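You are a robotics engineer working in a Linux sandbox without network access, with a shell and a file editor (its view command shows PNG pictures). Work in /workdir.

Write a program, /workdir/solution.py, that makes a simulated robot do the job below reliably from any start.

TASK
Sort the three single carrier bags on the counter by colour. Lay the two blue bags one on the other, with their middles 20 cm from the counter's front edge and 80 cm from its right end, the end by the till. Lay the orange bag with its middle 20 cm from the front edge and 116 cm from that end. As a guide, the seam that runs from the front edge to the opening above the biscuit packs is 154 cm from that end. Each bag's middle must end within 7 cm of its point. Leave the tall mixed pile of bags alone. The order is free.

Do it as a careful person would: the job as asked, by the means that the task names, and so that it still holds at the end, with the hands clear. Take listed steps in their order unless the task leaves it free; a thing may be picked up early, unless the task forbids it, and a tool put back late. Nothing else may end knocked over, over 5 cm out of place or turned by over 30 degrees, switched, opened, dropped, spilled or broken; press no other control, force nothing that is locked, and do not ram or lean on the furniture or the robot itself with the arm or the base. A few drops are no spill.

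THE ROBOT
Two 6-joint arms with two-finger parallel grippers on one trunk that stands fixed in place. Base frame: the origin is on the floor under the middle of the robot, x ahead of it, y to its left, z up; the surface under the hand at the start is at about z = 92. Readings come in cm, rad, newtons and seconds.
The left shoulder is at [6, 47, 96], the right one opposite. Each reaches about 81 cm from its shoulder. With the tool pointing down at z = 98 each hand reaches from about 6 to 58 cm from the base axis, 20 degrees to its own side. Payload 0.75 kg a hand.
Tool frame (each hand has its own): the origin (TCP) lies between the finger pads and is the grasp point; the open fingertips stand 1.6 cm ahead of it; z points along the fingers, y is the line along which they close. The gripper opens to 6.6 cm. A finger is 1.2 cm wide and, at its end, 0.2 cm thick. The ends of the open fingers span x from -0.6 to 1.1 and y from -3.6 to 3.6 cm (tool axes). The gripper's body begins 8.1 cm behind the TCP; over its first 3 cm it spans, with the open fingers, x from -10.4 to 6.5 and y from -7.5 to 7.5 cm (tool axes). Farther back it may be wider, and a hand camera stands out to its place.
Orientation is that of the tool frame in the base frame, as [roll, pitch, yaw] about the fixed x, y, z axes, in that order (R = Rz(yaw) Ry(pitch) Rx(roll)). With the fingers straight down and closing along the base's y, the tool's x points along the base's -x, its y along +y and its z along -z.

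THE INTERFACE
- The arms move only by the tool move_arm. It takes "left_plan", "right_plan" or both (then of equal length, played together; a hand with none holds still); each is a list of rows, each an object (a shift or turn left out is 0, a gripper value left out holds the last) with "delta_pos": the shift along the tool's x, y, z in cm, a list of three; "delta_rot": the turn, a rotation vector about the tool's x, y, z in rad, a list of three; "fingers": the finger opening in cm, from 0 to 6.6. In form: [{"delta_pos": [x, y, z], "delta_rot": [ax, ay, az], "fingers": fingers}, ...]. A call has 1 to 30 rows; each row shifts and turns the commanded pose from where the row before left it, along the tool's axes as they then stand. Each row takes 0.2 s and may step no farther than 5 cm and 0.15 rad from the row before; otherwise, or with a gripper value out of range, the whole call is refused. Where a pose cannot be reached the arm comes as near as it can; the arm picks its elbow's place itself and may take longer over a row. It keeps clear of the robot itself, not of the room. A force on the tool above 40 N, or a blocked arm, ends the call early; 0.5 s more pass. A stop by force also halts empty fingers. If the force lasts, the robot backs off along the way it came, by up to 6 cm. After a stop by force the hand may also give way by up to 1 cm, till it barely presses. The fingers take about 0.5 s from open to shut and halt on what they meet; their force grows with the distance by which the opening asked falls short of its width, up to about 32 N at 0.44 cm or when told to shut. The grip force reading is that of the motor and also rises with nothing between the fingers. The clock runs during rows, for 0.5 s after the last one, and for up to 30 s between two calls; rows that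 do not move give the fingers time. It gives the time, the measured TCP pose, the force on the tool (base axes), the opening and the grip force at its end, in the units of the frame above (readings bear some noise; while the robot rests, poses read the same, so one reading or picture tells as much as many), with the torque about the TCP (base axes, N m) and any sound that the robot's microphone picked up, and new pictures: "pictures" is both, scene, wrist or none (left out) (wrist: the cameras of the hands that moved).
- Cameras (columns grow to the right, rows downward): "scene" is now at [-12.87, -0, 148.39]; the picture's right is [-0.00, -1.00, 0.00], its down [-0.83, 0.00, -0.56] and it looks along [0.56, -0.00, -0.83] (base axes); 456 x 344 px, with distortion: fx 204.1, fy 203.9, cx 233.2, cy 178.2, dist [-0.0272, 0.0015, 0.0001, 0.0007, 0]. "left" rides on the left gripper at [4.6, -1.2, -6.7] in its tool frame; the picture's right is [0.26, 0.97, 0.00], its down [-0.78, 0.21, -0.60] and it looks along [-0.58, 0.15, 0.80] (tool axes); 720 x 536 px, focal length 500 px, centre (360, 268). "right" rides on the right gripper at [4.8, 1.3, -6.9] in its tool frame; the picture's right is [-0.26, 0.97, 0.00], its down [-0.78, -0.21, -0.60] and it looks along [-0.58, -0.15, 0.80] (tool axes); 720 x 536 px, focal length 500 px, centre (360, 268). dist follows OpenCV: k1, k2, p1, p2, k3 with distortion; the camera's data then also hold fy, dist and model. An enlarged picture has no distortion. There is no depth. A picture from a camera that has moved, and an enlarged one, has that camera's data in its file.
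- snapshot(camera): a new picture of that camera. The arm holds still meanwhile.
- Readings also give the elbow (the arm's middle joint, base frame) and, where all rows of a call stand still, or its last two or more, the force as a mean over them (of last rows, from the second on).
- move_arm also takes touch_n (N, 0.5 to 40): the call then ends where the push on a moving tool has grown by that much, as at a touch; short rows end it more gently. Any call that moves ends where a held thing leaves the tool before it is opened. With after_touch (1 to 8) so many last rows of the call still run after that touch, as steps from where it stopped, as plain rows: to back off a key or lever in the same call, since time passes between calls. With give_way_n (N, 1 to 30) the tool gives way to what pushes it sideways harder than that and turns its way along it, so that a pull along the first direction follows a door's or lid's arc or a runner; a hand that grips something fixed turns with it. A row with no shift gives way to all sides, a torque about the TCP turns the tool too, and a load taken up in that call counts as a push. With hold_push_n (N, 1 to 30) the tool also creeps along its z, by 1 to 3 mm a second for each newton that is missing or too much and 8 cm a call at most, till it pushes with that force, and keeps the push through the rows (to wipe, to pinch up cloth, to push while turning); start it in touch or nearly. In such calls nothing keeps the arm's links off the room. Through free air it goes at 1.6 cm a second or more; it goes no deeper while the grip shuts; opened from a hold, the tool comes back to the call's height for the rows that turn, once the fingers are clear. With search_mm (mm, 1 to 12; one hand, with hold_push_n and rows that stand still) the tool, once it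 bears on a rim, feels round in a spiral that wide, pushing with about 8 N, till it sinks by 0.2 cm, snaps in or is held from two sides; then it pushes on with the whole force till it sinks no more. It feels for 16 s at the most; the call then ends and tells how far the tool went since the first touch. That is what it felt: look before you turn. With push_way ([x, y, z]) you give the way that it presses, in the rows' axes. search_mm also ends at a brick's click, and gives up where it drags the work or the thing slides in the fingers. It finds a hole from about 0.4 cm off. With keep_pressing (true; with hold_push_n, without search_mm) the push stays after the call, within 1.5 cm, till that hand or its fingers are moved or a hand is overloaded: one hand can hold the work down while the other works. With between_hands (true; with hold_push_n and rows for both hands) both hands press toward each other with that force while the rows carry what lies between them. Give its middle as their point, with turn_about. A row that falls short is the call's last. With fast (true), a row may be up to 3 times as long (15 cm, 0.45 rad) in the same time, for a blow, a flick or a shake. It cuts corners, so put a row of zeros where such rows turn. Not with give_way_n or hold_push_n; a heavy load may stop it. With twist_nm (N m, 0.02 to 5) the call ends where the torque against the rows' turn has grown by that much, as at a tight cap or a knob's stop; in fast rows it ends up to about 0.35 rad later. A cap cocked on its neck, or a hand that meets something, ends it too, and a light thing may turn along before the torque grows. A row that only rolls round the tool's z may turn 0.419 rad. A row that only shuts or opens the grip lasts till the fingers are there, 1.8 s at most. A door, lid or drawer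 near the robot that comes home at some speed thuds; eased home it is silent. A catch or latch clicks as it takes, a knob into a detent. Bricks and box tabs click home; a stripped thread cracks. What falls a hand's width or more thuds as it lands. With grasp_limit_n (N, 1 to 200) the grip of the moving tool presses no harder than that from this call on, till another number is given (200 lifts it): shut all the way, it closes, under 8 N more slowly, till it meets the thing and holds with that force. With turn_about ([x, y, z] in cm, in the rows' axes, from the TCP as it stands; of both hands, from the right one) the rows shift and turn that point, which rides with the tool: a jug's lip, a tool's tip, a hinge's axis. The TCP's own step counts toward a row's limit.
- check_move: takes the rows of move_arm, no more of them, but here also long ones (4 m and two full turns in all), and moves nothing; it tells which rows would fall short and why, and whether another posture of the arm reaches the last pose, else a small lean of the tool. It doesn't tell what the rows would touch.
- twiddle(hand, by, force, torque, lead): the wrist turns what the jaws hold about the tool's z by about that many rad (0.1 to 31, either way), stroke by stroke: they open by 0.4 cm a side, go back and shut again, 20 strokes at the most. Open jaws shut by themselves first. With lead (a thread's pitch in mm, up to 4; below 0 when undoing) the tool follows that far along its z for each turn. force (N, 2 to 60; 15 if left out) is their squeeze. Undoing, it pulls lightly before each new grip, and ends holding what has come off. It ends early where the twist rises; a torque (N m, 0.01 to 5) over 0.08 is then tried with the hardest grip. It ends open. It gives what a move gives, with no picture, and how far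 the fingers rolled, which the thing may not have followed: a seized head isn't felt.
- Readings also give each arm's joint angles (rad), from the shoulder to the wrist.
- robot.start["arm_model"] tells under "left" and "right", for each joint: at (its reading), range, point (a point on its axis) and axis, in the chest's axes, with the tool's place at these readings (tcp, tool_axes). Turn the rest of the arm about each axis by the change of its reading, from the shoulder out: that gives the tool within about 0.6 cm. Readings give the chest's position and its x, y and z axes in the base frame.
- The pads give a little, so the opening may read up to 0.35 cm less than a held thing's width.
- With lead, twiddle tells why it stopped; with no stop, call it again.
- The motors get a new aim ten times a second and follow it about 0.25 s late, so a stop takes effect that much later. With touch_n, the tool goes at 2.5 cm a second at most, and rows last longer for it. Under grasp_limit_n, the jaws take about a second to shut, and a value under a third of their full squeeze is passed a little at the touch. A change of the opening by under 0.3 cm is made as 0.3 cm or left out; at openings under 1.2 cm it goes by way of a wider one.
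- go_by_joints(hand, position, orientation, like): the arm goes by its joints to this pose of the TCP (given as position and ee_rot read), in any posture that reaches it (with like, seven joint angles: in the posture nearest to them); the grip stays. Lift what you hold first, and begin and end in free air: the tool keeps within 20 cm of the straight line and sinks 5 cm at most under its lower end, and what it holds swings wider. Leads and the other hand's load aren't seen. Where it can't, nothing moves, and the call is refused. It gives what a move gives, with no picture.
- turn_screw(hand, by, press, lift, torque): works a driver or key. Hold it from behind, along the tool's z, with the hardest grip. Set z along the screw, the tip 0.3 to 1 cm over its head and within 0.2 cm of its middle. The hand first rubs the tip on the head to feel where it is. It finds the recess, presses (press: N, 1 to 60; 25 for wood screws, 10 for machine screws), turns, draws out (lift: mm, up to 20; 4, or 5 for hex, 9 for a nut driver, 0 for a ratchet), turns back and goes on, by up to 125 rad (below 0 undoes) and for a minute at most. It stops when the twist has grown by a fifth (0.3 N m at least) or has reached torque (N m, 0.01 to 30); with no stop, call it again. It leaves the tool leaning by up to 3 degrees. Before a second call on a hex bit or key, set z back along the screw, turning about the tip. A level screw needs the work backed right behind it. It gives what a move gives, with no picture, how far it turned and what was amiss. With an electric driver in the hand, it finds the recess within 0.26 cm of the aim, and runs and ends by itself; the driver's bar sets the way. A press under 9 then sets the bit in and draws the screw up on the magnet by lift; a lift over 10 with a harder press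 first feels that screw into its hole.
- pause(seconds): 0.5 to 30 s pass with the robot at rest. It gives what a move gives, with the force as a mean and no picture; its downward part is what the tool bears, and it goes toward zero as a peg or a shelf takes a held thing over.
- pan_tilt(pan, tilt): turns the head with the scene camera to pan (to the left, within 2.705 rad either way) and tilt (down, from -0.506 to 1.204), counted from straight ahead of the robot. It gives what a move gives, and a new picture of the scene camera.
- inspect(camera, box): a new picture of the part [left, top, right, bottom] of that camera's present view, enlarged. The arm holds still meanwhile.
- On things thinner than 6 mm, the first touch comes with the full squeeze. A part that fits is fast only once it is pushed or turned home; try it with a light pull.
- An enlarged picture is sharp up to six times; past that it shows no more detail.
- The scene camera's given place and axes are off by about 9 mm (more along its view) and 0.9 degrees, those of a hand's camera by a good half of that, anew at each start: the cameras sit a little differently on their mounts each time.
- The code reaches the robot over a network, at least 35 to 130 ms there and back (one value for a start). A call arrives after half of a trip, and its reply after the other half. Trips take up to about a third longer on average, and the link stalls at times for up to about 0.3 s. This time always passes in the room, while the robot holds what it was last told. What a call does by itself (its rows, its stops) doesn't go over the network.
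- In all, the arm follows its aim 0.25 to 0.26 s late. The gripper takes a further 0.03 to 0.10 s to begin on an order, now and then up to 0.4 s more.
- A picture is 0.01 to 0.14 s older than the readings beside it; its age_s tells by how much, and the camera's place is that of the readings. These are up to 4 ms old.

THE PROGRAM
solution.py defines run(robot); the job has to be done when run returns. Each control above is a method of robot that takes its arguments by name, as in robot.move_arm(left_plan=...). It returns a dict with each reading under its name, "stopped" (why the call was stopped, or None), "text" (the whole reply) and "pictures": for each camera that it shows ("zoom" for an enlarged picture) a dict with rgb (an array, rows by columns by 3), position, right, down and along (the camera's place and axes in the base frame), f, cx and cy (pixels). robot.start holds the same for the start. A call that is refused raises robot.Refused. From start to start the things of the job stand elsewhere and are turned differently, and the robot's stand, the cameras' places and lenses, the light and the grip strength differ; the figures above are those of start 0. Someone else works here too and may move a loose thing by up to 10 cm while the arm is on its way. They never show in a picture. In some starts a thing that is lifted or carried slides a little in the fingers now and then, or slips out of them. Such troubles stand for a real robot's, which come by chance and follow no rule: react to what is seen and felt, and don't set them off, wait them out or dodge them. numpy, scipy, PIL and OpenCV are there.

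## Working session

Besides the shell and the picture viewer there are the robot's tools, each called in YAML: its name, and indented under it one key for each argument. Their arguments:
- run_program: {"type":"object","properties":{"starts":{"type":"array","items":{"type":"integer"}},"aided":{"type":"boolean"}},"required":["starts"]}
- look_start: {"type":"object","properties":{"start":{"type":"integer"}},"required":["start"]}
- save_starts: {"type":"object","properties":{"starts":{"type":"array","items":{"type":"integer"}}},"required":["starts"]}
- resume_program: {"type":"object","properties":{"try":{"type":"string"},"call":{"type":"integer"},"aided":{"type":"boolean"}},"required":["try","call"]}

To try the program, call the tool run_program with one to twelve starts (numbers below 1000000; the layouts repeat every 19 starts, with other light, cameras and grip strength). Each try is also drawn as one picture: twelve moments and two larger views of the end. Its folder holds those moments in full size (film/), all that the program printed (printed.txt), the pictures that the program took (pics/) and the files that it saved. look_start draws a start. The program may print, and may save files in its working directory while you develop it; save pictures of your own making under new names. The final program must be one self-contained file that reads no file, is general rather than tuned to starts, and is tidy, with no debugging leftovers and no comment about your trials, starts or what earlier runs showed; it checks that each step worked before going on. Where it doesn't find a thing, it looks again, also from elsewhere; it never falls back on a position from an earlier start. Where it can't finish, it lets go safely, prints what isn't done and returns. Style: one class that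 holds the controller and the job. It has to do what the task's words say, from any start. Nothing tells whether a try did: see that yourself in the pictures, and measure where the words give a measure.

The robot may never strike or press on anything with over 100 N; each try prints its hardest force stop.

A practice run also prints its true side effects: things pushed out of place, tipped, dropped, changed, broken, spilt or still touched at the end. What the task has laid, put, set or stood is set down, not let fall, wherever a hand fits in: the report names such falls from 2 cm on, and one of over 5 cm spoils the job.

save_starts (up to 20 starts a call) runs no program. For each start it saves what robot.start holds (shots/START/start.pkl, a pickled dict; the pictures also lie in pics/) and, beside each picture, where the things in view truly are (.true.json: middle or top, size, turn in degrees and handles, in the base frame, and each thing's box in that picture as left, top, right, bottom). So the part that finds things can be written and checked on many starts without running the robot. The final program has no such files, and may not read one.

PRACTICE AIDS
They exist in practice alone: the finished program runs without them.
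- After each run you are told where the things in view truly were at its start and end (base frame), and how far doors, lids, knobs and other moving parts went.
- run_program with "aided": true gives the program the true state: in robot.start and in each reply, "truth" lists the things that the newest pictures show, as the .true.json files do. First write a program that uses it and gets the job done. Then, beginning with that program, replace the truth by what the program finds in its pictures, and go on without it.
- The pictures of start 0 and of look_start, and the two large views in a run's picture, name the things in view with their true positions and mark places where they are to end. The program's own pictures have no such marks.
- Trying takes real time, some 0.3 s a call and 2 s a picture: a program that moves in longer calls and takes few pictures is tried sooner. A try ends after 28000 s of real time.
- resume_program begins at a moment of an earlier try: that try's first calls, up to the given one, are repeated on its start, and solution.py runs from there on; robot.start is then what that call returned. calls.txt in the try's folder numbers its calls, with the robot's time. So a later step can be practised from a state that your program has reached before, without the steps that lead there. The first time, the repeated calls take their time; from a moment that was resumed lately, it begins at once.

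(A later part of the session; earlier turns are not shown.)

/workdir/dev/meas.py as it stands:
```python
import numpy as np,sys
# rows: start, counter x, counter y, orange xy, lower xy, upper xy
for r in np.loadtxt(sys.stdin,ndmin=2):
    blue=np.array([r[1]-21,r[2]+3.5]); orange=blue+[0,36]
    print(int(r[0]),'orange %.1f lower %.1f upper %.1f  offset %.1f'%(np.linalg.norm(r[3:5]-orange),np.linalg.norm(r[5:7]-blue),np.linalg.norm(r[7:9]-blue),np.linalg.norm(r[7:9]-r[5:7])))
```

run_program:
  starts: [319,324,325,326,327,328,329,330,331,332,333,334]

```text
start 319: the program ran to its end; ended at 188 s after 97 calls; force stops 0; side effects: none; picture: runs/042_start319/film.png
truly, at the start (base frame, cm): carrier bag middle [63.0, 6.0, 92.1], its own corners [[44.4, 20.7, 92.1], [44.4, -8.7, 92.1], [78.4, -8.8, 92.1], [78.4, 20.7, 92.1]], 100% lying open; packing counter top [69.0, -32.5, 92.0], turned -90.0 degrees; carrier bag middle [65.0, -29.0, 92.1], its own corners [[46.1, -14.6, 92.1], [46.7, -44.1, 92.1], [80.6, -43.5, 92.1], [80.1, -14.0, 92.1]], 100% lying open; carrier bag middle [48.0, -64.0, 92.1], its own corners [[29.0, -49.8, 92.1], [29.8, -79.3, 92.1], [63.8, -78.3, 92.1], [63.0, -48.8, 92.1]], 100% lying open; spares drawer middle [39.2, 14.0, 82.8], slid to 0.0 (shut 0.0, open 25.0); stationery drawer middle [39.2, -31.5, 82.8], slid to 0.0 (shut 0.0, open 25.0)
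truly, at the end (base frame, cm): carrier bag middle [49.3, 6.3, 92.1], its own corners [[31.4, 21.9, 92.1], [30.0, -7.5, 92.1], [63.9, -9.2, 92.1], [65.3, 20.3, 92.1]], 100% lying open; packing counter top [69.0, -32.5, 92.0], turned -90.0 degrees; carrier bag middle [49.3, -27.3, 92.1], its own corners [[30.7, -12.5, 92.1], [30.6, -42.0, 92.1], [64.6, -42.1, 92.1], [64.7, -12.6, 92.1]], 100% lying open; carrier bag middle [49.6, -32.3, 92.3], its own corners [[31.2, -17.4, 92.3], [30.9, -46.7, 92.1], [64.8, -47.2, 92.1], [65.2, -17.7, 92.3]], 100% lying open
truly, parts that move: spares drawer slides from 0 (shut) to 250 (open) mm: 0 at the start, 0 to 0 on the way, 0 at the end; stationery drawer slides from 0 (shut) to 250 (open) mm: 0 at the start, 0 to 0 on the way, 0 at the end; cleaning drawer slides from 0 (shut) to 250 (open) mm: 0 at the start, 0 to 0 on the way, 0 at the end
Done: the blue bags lie stacked in their place and the orange bag in its own.

start 324: the program ran to its end; ended at 182 s after 97 calls; force stops 0; side effects: none; picture: runs/042_start324/film.png
truly, at the start (base frame, cm): carrier bag middle [58.0, 1.0, 92.1], its own corners [[39.4, 15.7, 92.1], [39.4, -13.7, 92.1], [73.4, -13.8, 92.1], [73.4, 15.7, 92.1]], 100% lying open; packing counter top [64.0, -37.5, 92.0], turned -90.0 degrees; carrier bag middle [60.0, -34.0, 92.1], its own corners [[41.1, -19.6, 92.1], [41.7, -49.1, 92.1], [75.6, -48.5, 92.1], [75.1, -19.0, 92.1]], 100% lying open; carrier bag middle [43.0, -69.0, 92.1], its own corners [[24.0, -54.8, 92.1], [24.8, -84.3, 92.1], [58.8, -83.3, 92.1], [58.0, -53.8, 92.1]], 100% lying open; stationery drawer middle [34.2, -36.5, 82.8], slid to 0.0 (shut 0.0, open 25.0)
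truly, at the end (base frame, cm): carrier bag middle [44.8, 1.0, 92.1], its own corners [[25.8, 15.1, 92.1], [26.7, -14.4, 92.1], [60.7, -13.3, 92.1], [59.7, 16.2, 92.1]], 100% lying open; packing counter top [64.0, -37.5, 92.0], turned -90.0 degrees; carrier bag middle [43.9, -32.2, 92.1], its own corners [[25.0, -17.8, 92.1], [25.6, -47.3, 92.1], [59.6, -46.7, 92.1], [59.0, -17.2, 92.1]], 100% lying open; carrier bag middle [44.6, -37.1, 92.3], its own corners [[25.8, -22.5, 92.3], [26.1, -51.9, 92.1], [60.1, -51.7, 92.1], [59.8, -22.2, 92.3]], 100% lying open
truly, parts that move: stationery drawer slides from 0 (shut) to 250 (open) mm: 0 at the start, 0 to 0 on the way, 0 at the end; spares drawer slides from 0 (shut) to 250 (open) mm: 0 at the start, 0 to 0 on the way, 0 at the end; cleaning drawer slides from 0 (shut) to 250 (open) mm: 0 at the start, 0 to 0 on the way, 0 at the end
Done: the blue bags lie stacked in their place and the orange bag in its own.

start 325: the program ran to its end; ended at 191 s after 104 calls; force stops 0; side effects: none; picture: runs/042_start325/film.png
truly, at the start (base frame, cm): carrier bag middle [58.0, 1.0, 92.1], its own corners [[39.4, 15.7, 92.1], [39.4, -13.7, 92.1], [73.4, -13.8, 92.1], [73.4, 15.7, 92.1]], 100% lying open; packing counter top [64.0, -37.5, 92.0], turned -90.0 degrees; carrier bag middle [60.0, -34.0, 92.1], its own corners [[41.1, -19.6, 92.1], [41.7, -49.1, 92.1], [75.6, -48.5, 92.1], [75.1, -19.0, 92.1]], 100% lying open; carrier bag middle [43.0, -69.0, 92.1], its own corners [[24.0, -54.8, 92.1], [24.8, -84.3, 92.1], [58.8, -83.3, 92.1], [58.0, -53.8, 92.1]], 100% lying open; spares drawer middle [34.2, 9.0, 82.8], slid to 0.0 (shut 0.0, open 25.0); stationery drawer middle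 [34.2, -36.5, 82.8], slid to 0.0 (shut 0.0, open 25.0)
truly, at the end (base frame, cm): carrier bag middle [45.0, 1.3, 92.1], its own corners [[26.1, 15.7, 92.1], [26.6, -13.8, 92.1], [60.6, -13.2, 92.1], [60.1, 16.3, 92.1]], 100% lying open; packing counter top [64.0, -37.5, 92.0], turned -90.0 degrees; carrier bag middle [45.6, -31.9, 92.1], its own corners [[28.4, -15.5, 92.1], [25.7, -44.9, 92.1], [59.5, -48.1, 92.1], [62.3, -18.7, 92.1]], 100% lying open; carrier bag middle [44.3, -37.1, 92.3], its own corners [[25.7, -22.3, 92.3], [25.6, -51.6, 92.1], [59.5, -52.0, 92.2], [59.7, -22.5, 92.3]], 100% lying open
truly, parts that move: spares drawer slides from 0 (shut) to 250 (open) mm: 0 at the start, 0 to 0 on the way, 0 at the end; stationery drawer slides from 0 (shut) to 250 (open) mm: 0 at the start, 0 to 0 on the way, 0 at the end; cleaning drawer slides from 0 (shut) to 250 (open) mm: 0 at the start, 0 to 0 on the way, 0 at the end
Done: the blue bags lie stacked in their place and the orange bag in its own.

start 326: the program ran to its end; ended at 182 s after 97 calls; force stops 0; side effects: none; picture: runs/042_start326/film.png
truly, at the start (base frame, cm): carrier bag middle [58.0, 1.0, 92.1], its own corners [[39.4, 15.7, 92.1], [39.4, -13.7, 92.1], [73.4, -13.8, 92.1], [73.4, 15.7, 92.1]], 100% lying open; packing counter top [64.0, -37.5, 92.0], turned -90.0 degrees; carrier bag middle [60.0, -34.0, 92.1], its own corners [[41.1, -19.6, 92.1], [41.7, -49.1, 92.1], [75.6, -48.5, 92.1], [75.1, -19.0, 92.1]], 100% lying open; carrier bag middle [43.0, -69.0, 92.1], its own corners [[24.0, -54.8, 92.1], [24.8, -84.3, 92.1], [58.8, -83.3, 92.1], [58.0, -53.8, 92.1]], 100% lying open; spares drawer middle [34.2, 9.0, 82.8], slid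 to 0.0 (shut 0.0, open 25.0); stationery drawer middle [34.2, -36.5, 82.8], slid to 0.0 (shut 0.0, open 25.0)
truly, at the end (base frame, cm): carrier bag middle [45.6, 1.4, 92.1], its own corners [[25.8, 14.4, 92.1], [28.4, -15.0, 92.1], [62.3, -11.9, 92.1], [59.6, 17.4, 92.1]], 100% lying open; packing counter top [64.0, -37.5, 92.0], turned -90.0 degrees; carrier bag middle [44.1, -31.9, 92.1], its own corners [[24.6, -18.4, 92.1], [26.5, -47.8, 92.1], [60.4, -45.6, 92.1], [58.6, -16.2, 92.1]], 100% lying open; carrier bag middle [45.0, -36.9, 92.3], its own corners [[25.5, -23.3, 92.3], [27.3, -52.5, 92.1], [61.2, -50.7, 92.1], [59.4, -21.2, 92.3]], 100% lying open
truly, parts that move: spares drawer slides from 0 (shut) to 250 (open) mm: 0 at the start, 0 to 0 on the way, 0 at the end; stationery drawer slides from 0 (shut) to 250 (open) mm: 0 at the start, 0 to 0 on the way, 0 at the end; cleaning drawer slides from 0 (shut) to 250 (open) mm: 0 at the start, 0 to 0 on the way, 0 at the end
Done: the blue bags lie stacked in their place and the orange bag in its own.

start 327: the program ran to its end; ended at 187 s after 98 calls; force stops 0; side effects: none; picture: runs/042_start327/film.png
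truly, at the start (base frame, cm): carrier bag middle [58.0, -4.0, 92.1], its own corners [[39.4, 10.7, 92.1], [39.4, -18.8, 92.1], [73.4, -18.8, 92.1], [73.4, 10.7, 92.1]], 100% lying open; packing counter top [64.0, -42.5, 92.0], turned -90.0 degrees; carrier bag middle [60.0, -39.0, 92.1], its own corners [[41.1, -24.6, 92.1], [41.6, -54.1, 92.1], [75.6, -53.5, 92.1], [75.1, -24.0, 92.1]], 100% lying open; carrier bag middle [43.0, -74.0, 92.1], its own corners [[24.0, -59.8, 92.1], [24.8, -89.3, 92.1], [58.8, -88.3, 92.1], [58.0, -58.8, 92.1]], 100% lying open; stationery drawer middle [34.2, -41.5, 82.8], slid to 0.0 (shut 0.0, open 25.0)
truly, at the end (base frame, cm): carrier bag middle [45.4, -3.7, 92.1], its own corners [[25.7, 9.5, 92.1], [28.1, -19.9, 92.1], [62.0, -17.1, 92.1], [59.6, 12.3, 92.1]], 100% lying open; packing counter top [64.0, -42.5, 92.0], turned -90.0 degrees; carrier bag middle [43.9, -37.2, 92.1], its own corners [[24.9, -22.9, 92.1], [25.7, -52.4, 92.1], [59.6, -51.5, 92.1], [58.9, -22.1, 92.1]], 100% lying open; carrier bag middle [44.6, -42.0, 92.3], its own corners [[26.1, -27.2, 92.3], [25.8, -56.4, 92.1], [59.7, -56.9, 92.1], [60.1, -27.4, 92.3]], 100% lying open
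truly, parts that move: stationery drawer slides from 0 (shut) to 250 (open) mm: 0 at the start, 0 to 0 on the way, 0 at the end; spares drawer slides from 0 (shut) to 250 (open) mm: 0 at the start, 0 to 0 on the way, 0 at the end; cleaning drawer slides from 0 (shut) to 250 (open) mm: 0 at the start, 0 to 0 on the way, 0 at the end
Done: the blue bags lie stacked in their place and the orange bag in its own.

start 328: the program ran to its end; ended at 190 s after 97 calls; force stops 0; side effects: none; picture: runs/042_start328/film.png
truly, at the start (base frame, cm): carrier bag middle [58.0, -4.0, 92.1], its own corners [[39.4, 10.7, 92.1], [39.4, -18.7, 92.1], [73.4, -18.8, 92.1], [73.4, 10.7, 92.1]], 100% lying open; packing counter top [64.0, -42.5, 92.0], turned -90.0 degrees; carrier bag middle [60.0, -39.0, 92.1], its own corners [[41.1, -24.6, 92.1], [41.7, -54.1, 92.1], [75.6, -53.5, 92.1], [75.1, -24.0, 92.1]], 100% lying open; carrier bag middle [43.0, -74.0, 92.1], its own corners [[24.0, -59.8, 92.1], [24.8, -89.3, 92.1], [58.8, -88.3, 92.1], [58.0, -58.8, 92.1]], 100% lying open; stationery drawer middle [34.2, -41.5, 82.8], slid to 0.0 (shut 0.0, open 25.0)
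truly, at the end (base frame, cm): carrier bag middle [44.5, -4.3, 92.1], its own corners [[26.3, 11.1, 92.1], [25.4, -18.4, 92.1], [59.4, -19.5, 92.1], [60.3, 10.0, 92.1]], 100% lying open; packing counter top [64.0, -42.5, 92.0], turned -90.0 degrees; carrier bag middle [44.7, -37.7, 92.1], its own corners [[27.7, -21.2, 92.1], [24.7, -50.4, 92.1], [58.5, -53.9, 92.1], [61.5, -24.6, 92.1]], 100% lying open; carrier bag middle [43.4, -42.1, 92.3], its own corners [[25.5, -26.5, 92.3], [24.2, -55.9, 92.1], [58.1, -57.5, 92.2], [59.4, -28.1, 92.3]], 100% lying open
truly, parts that move: stationery drawer slides from 0 (shut) to 250 (open) mm: 0 at the start, 0 to 0 on the way, 0 at the end; spares drawer slides from 0 (shut) to 250 (open) mm: 0 at the start, 0 to 0 on the way, 0 at the end; cleaning drawer slides from 0 (shut) to 250 (open) mm: 0 at the start, 0 to 0 on the way, 0 at the end
Done: the blue bags lie stacked in their place and the orange bag in its own.

start 329: the program ran to its end; ended at 193 s after 97 calls; force stops 0; side effects: none; picture: runs/042_start329/film.png
truly, at the start (base frame, cm): carrier bag middle [58.0, 1.0, 92.1], its own corners [[39.4, 15.7, 92.1], [39.4, -13.8, 92.1], [73.4, -13.8, 92.1], [73.4, 15.7, 92.1]], 100% lying open; packing counter top [64.0, -37.5, 92.0], turned -90.0 degrees; carrier bag middle [60.0, -34.0, 92.1], its own corners [[41.1, -19.6, 92.1], [41.6, -49.1, 92.1], [75.6, -48.5, 92.1], [75.1, -19.0, 92.1]], 100% lying open; carrier bag middle [43.0, -69.0, 92.1], its own corners [[24.0, -54.8, 92.1], [24.8, -84.3, 92.1], [58.8, -83.3, 92.1], [58.0, -53.8, 92.1]], 100% lying open; spares drawer middle [34.2, 9.0, 82.8], slid to 0.0 (shut 0.0, open 25.0); stationery drawer middle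 [34.2, -36.5, 82.8], slid to 0.0 (shut 0.0, open 25.0)
truly, at the end (base frame, cm): carrier bag middle [45.6, 0.6, 92.1], its own corners [[26.0, 14.0, 92.1], [28.0, -15.4, 92.1], [61.9, -13.1, 92.1], [59.9, 16.3, 92.1]], 100% lying open; packing counter top [64.0, -37.5, 92.0], turned -90.0 degrees; carrier bag middle [43.7, -33.1, 92.1], its own corners [[24.0, -20.0, 92.1], [26.5, -49.4, 92.1], [60.3, -46.5, 92.1], [57.8, -17.1, 92.1]], 100% lying open; carrier bag middle [44.3, -36.4, 92.3], its own corners [[24.5, -23.5, 92.3], [27.0, -52.5, 92.2], [60.8, -49.8, 92.2], [58.4, -20.5, 92.3]], 100% lying open
truly, parts that move: spares drawer slides from 0 (shut) to 250 (open) mm: 0 at the start, 0 to 0 on the way, 0 at the end; stationery drawer slides from 0 (shut) to 250 (open) mm: 0 at the start, 0 to 0 on the way, 0 at the end; cleaning drawer slides from 0 (shut) to 250 (open) mm: 0 at the start, 0 to 0 on the way, 0 at the end
Done: the blue bags lie stacked in their place and the orange bag in its own.

start 330: the program ran to its end; ended at 192 s after 104 calls; force stops 0; side effects: none; picture: runs/042_start330/film.png
truly, at the start (base frame, cm): carrier bag middle [58.0, 6.0, 92.1], its own corners [[39.4, 20.7, 92.1], [39.4, -8.7, 92.1], [73.4, -8.8, 92.1], [73.4, 20.7, 92.1]], 100% lying open; packing counter top [64.0, -32.5, 92.0], turned -90.0 degrees; carrier bag middle [60.0, -29.0, 92.1], its own corners [[41.1, -14.6, 92.1], [41.7, -44.1, 92.1], [75.6, -43.5, 92.1], [75.1, -14.0, 92.1]], 100% lying open; carrier bag middle [43.0, -64.0, 92.1], its own corners [[24.0, -49.8, 92.1], [24.8, -79.3, 92.1], [58.8, -78.3, 92.1], [58.0, -48.8, 92.1]], 100% lying open; spares drawer middle [34.2, 14.0, 82.8], slid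 to 0.0 (shut 0.0, open 25.0); stationery drawer middle [34.2, -31.5, 82.8], slid to 0.0 (shut 0.0, open 25.0)
truly, at the end (base frame, cm): carrier bag middle [44.0, 6.6, 92.1], its own corners [[24.5, 20.1, 92.1], [26.4, -9.3, 92.1], [60.3, -7.2, 92.1], [58.4, 22.3, 92.1]], 100% lying open; packing counter top [64.0, -32.5, 92.0], turned -90.0 degrees; carrier bag middle [44.4, -27.1, 92.1], its own corners [[25.7, -12.4, 92.1], [25.8, -41.9, 92.1], [59.8, -41.8, 92.1], [59.7, -12.3, 92.1]], 100% lying open; carrier bag middle [44.5, -32.3, 92.3], its own corners [[25.3, -18.3, 92.3], [26.4, -47.5, 92.1], [60.3, -46.4, 92.2], [59.3, -17.0, 92.3]], 100% lying open
truly, parts that move: spares drawer slides from 0 (shut) to 250 (open) mm: 0 at the start, 0 to 0 on the way, 0 at the end; stationery drawer slides from 0 (shut) to 250 (open) mm: 0 at the start, 0 to 0 on the way, 0 at the end; cleaning drawer slides from 0 (shut) to 250 (open) mm: 0 at the start, 0 to 0 on the way, 0 at the end
Done: the blue bags lie stacked in their place and the orange bag in its own.

start 331: the program ran to its end; ended at 186 s after 97 calls; force stops 0; side effects: none; picture: runs/042_start331/film.png
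truly, at the start (base frame, cm): carrier bag middle [58.0, -4.0, 92.1], its own corners [[39.4, 10.7, 92.1], [39.4, -18.7, 92.1], [73.4, -18.8, 92.1], [73.4, 10.7, 92.1]], 100% lying open; packing counter top [64.0, -42.5, 92.0], turned -90.0 degrees; carrier bag middle [60.0, -39.0, 92.1], its own corners [[41.1, -24.6, 92.1], [41.7, -54.1, 92.1], [75.6, -53.5, 92.1], [75.1, -24.0, 92.1]], 100% lying open; carrier bag middle [43.0, -74.0, 92.1], its own corners [[24.0, -59.8, 92.1], [24.8, -89.3, 92.1], [58.8, -88.3, 92.1], [58.0, -58.8, 92.1]], 100% lying open; spares drawer middle [34.2, 4.0, 82.8], slid to 0.0 (shut 0.0, open 25.0); stationery drawer middle [34.2, -41.5, 82.8], slid to 0.0 (shut 0.0, open 25.0)
truly, at the end (base frame, cm): carrier bag middle [45.4, -4.1, 92.1], its own corners [[25.6, 9.1, 92.1], [28.0, -20.3, 92.1], [61.9, -17.5, 92.1], [59.5, 11.9, 92.1]], 100% lying open; packing counter top [64.0, -42.5, 92.0], turned -90.0 degrees; carrier bag middle [43.9, -36.9, 92.1], its own corners [[24.4, -23.3, 92.1], [26.2, -52.7, 92.1], [60.1, -50.7, 92.1], [58.3, -21.4, 92.1]], 100% lying open; carrier bag middle [44.6, -41.9, 92.3], its own corners [[25.1, -28.4, 92.3], [27.0, -57.8, 92.1], [60.8, -55.7, 92.1], [59.0, -26.2, 92.3]], 100% lying open
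truly, parts that move: spares drawer slides from 0 (shut) to 250 (open) mm: 0 at the start, 0 to 0 on the way, 0 at the end; stationery drawer slides from 0 (shut) to 250 (open) mm: 0 at the start, 0 to 0 on the way, 0 at the end; cleaning drawer slides from 0 (shut) to 250 (open) mm: 0 at the start, 0 to 0 on the way, 0 at the end
Done: the blue bags lie stacked in their place and the orange bag in its own.

start 332: the program ran to its end; ended at 185 s after 97 calls; force stops 0; side effects: none; picture: runs/042_start332/film.png
truly, at the start (base frame, cm): carrier bag middle [58.0, 1.0, 92.1], its own corners [[39.4, 15.7, 92.1], [39.4, -13.7, 92.1], [73.4, -13.8, 92.1], [73.4, 15.7, 92.1]], 100% lying open; packing counter top [64.0, -37.5, 92.0], turned -90.0 degrees; carrier bag middle [60.0, -34.0, 92.1], its own corners [[41.1, -19.6, 92.1], [41.7, -49.1, 92.1], [75.6, -48.5, 92.1], [75.1, -19.0, 92.1]], 100% lying open; carrier bag middle [43.0, -69.0, 92.1], its own corners [[24.0, -54.8, 92.1], [24.8, -84.3, 92.1], [58.8, -83.3, 92.1], [58.0, -53.8, 92.1]], 100% lying open; spares drawer middle [34.2, 9.0, 82.8], slid to 0.0 (shut 0.0, open 25.0); stationery drawer middle [34.2, -36.5, 82.8], slid to 0.0 (shut 0.0, open 25.0)
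truly, at the end (base frame, cm): carrier bag middle [44.9, 1.2, 92.1], its own corners [[26.3, 16.1, 92.1], [26.2, -13.4, 92.1], [60.2, -13.6, 92.1], [60.3, 15.9, 92.1]], 100% lying open; packing counter top [64.0, -37.5, 92.0], turned -90.0 degrees; carrier bag middle [44.8, -33.3, 92.1], its own corners [[26.2, -18.5, 92.1], [26.3, -48.0, 92.1], [60.1, -48.0, 92.1], [60.2, -18.5, 92.1]], 100% lying open; carrier bag middle [44.6, -35.9, 92.3], its own corners [[25.5, -21.9, 92.3], [26.5, -51.2, 92.2], [59.9, -50.2, 92.3], [59.5, -20.7, 92.3]], 100% lying open
truly, parts that move: spares drawer slides from 0 (shut) to 250 (open) mm: 0 at the start, 0 to 0 on the way, 0 at the end; stationery drawer slides from 0 (shut) to 250 (open) mm: 0 at the start, 0 to 0 on the way, 0 at the end; cleaning drawer slides from 0 (shut) to 250 (open) mm: 0 at the start, 0 to 0 on the way, 0 at the end
Done: the blue bags lie stacked in their place and the orange bag in its own.

start 333: the program ran to its end; ended at 203 s after 104 calls; force stops 0; side effects: none; picture: runs/042_start333/film.png
truly, at the start (base frame, cm): carrier bag middle [58.0, 1.0, 92.1], its own corners [[39.4, 15.7, 92.1], [39.4, -13.7, 92.1], [73.4, -13.8, 92.1], [73.4, 15.7, 92.1]], 100% lying open; packing counter top [64.0, -37.5, 92.0], turned -90.0 degrees; carrier bag middle [60.0, -34.0, 92.1], its own corners [[41.1, -19.6, 92.1], [41.7, -49.1, 92.1], [75.6, -48.5, 92.1], [75.1, -19.0, 92.1]], 100% lying open; carrier bag middle [43.0, -69.0, 92.1], its own corners [[24.0, -54.8, 92.1], [24.8, -84.3, 92.1], [58.8, -83.3, 92.1], [58.0, -53.8, 92.1]], 100% lying open; stationery drawer middle [34.2, -36.5, 82.8], slid to 0.0 (shut 0.0, open 25.0); spares drawer middle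 [34.2, 9.0, 82.8], slid to 0.0 (shut 0.0, open 25.0)
truly, at the end (base frame, cm): carrier bag middle [44.3, 1.2, 92.1], its own corners [[25.1, 15.3, 92.1], [26.2, -14.2, 92.1], [60.2, -13.0, 92.1], [59.1, 16.5, 92.1]], 100% lying open; packing counter top [64.0, -37.5, 92.0], turned -90.0 degrees; carrier bag middle [44.0, -31.8, 92.1], its own corners [[25.2, -17.4, 92.1], [25.6, -46.9, 92.1], [59.6, -46.4, 92.1], [59.2, -16.9, 92.1]], 100% lying open; carrier bag middle [44.6, -37.0, 92.3], its own corners [[26.1, -22.0, 92.3], [25.8, -51.4, 92.1], [59.8, -51.9, 92.1], [60.1, -22.4, 92.3]], 100% lying open
truly, parts that move: stationery drawer slides from 0 (shut) to 250 (open) mm: 0 at the start, 0 to 0 on the way, 0 at the end; spares drawer slides from 0 (shut) to 250 (open) mm: 0 at the start, 0 to 0 on the way, 0 at the end; cleaning drawer slides from 0 (shut) to 250 (open) mm: 0 at the start, 0 to 0 on the way, 0 at the end
Done: the blue bags lie stacked in their place and the orange bag in its own.

start 334: the program ran to its end; ended at 211 s after 111 calls; force stops 0; side effects: none; picture: runs/042_start334/film.png
truly, at the start (base frame, cm): carrier bag middle [63.0, 1.0, 92.1], its own corners [[44.4, 15.7, 92.1], [44.4, -13.8, 92.1], [78.4, -13.8, 92.1], [78.4, 15.7, 92.1]], 100% lying open; packing counter top [69.0, -37.5, 92.0], turned -90.0 degrees; carrier bag middle [65.0, -34.0, 92.1], its own corners [[46.1, -19.6, 92.1], [46.6, -49.1, 92.1], [80.6, -48.5, 92.1], [80.1, -19.0, 92.1]], 100% lying open; carrier bag middle [48.0, -69.0, 92.1], its own corners [[29.0, -54.8, 92.1], [29.8, -84.3, 92.1], [63.8, -83.3, 92.1], [63.0, -53.8, 92.1]], 100% lying open; spares drawer middle [39.2, 9.0, 82.8], slid to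 0.0 (shut 0.0, open 25.0); stationery drawer middle [39.2, -36.5, 82.8], slid to 0.0 (shut 0.0, open 25.0)
truly, at the end (base frame, cm): carrier bag middle [50.0, 1.5, 92.1], its own corners [[30.3, 14.8, 92.1], [32.6, -14.7, 92.1], [66.5, -12.0, 92.1], [64.2, 17.4, 92.1]], 100% lying open; packing counter top [69.0, -37.5, 92.0], turned -90.0 degrees; carrier bag middle [49.8, -31.9, 92.1], its own corners [[31.8, -16.4, 92.1], [30.6, -45.9, 92.1], [64.6, -47.2, 92.1], [65.8, -17.7, 92.1]], 100% lying open; carrier bag middle [49.7, -36.6, 92.3], its own corners [[31.8, -21.0, 92.3], [30.3, -50.3, 92.2], [64.1, -52.2, 92.1], [65.8, -22.7, 92.3]], 100% lying open
truly, parts that move: spares drawer slides from 0 (shut) to 250 (open) mm: 0 at the start, 0 to 0 on the way, 0 at the end; stationery drawer slides from 0 (shut) to 250 (open) mm: 0 at the start, 0 to 0 on the way, 0 at the end; cleaning drawer slides from 0 (shut) to 250 (open) mm: 0 at the start, 0 to 0 on the way, 0 at the end
Done: the blue bags lie stacked in their place and the orange bag in its own.
```

```bash
cd /workdir; python dev/meas.py <<'EOF'
319 69 -32.5 49.3 6.3 49.3 -27.3 49.6 -32.3
324 64 -37.5 44.8 1.0 43.9 -32.2 44.6 -37.1
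325 64 -37.5 45.0 1.3 45.6 -31.9 44.3 -37.1
326 64 -37.5 45.6 1.4 44.1 -31.9 45.0 -36.9
327 64 -42.5 45.4 -3.7 43.9 -37.2 44.6 -42.0
328 64 -42.5 44.5 -4.3 44.7 -37.7 43.4 -42.1
329 64 -37.5 45.6 0.6 43.7 -33.1 44.3 -36.4
330 64 -32.5 44.0 6.6 44.4 -27.1 44.5 -32.3
331 64 -42.5 45.4 -4.1 43.9 -36.9 44.6 -41.9
332 64 -37.5 44.9 1.2 44.8 -33.3 44.6 -35.9
333 64 -37.5 44.3 1.2 44.0 -31.8 44.6 -37.0
334 69 -37.5 50.0 1.5 49.8 -31.9 49.7 -36.6
EOF
cmp solution.py dev/core.py && echo same; cmp solution.py runs/042_start334/solution.py && echo tested; grep -nE "open\(|truth|pickle|imwrite|\.save|start [0-9]" solution.py; awk 'length>120' solution.py
```

```text
319 orange 1.5 lower 2.1 upper 3.7  offset 5.0
324 orange 2.1 lower 2.0 upper 3.5  offset 4.9
325 orange 2.1 lower 3.3 upper 3.4  offset 5.4
326 orange 2.7 lower 2.4 upper 3.5  offset 5.1
327 orange 2.5 lower 2.0 upper 3.4  offset 4.9
328 orange 2.0 lower 2.1 upper 3.1  offset 4.6
329 orange 3.0 lower 1.1 upper 2.7  offset 3.4
330 orange 1.1 lower 2.4 upper 3.6  offset 5.2
331 orange 2.6 lower 2.3 upper 3.3  offset 5.0
332 orange 2.1 lower 1.9 upper 2.5  offset 2.6
333 orange 1.5 lower 2.4 upper 3.4  offset 5.2
334 orange 2.1 lower 2.8 upper 3.1  offset 4.7
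same
tested
```

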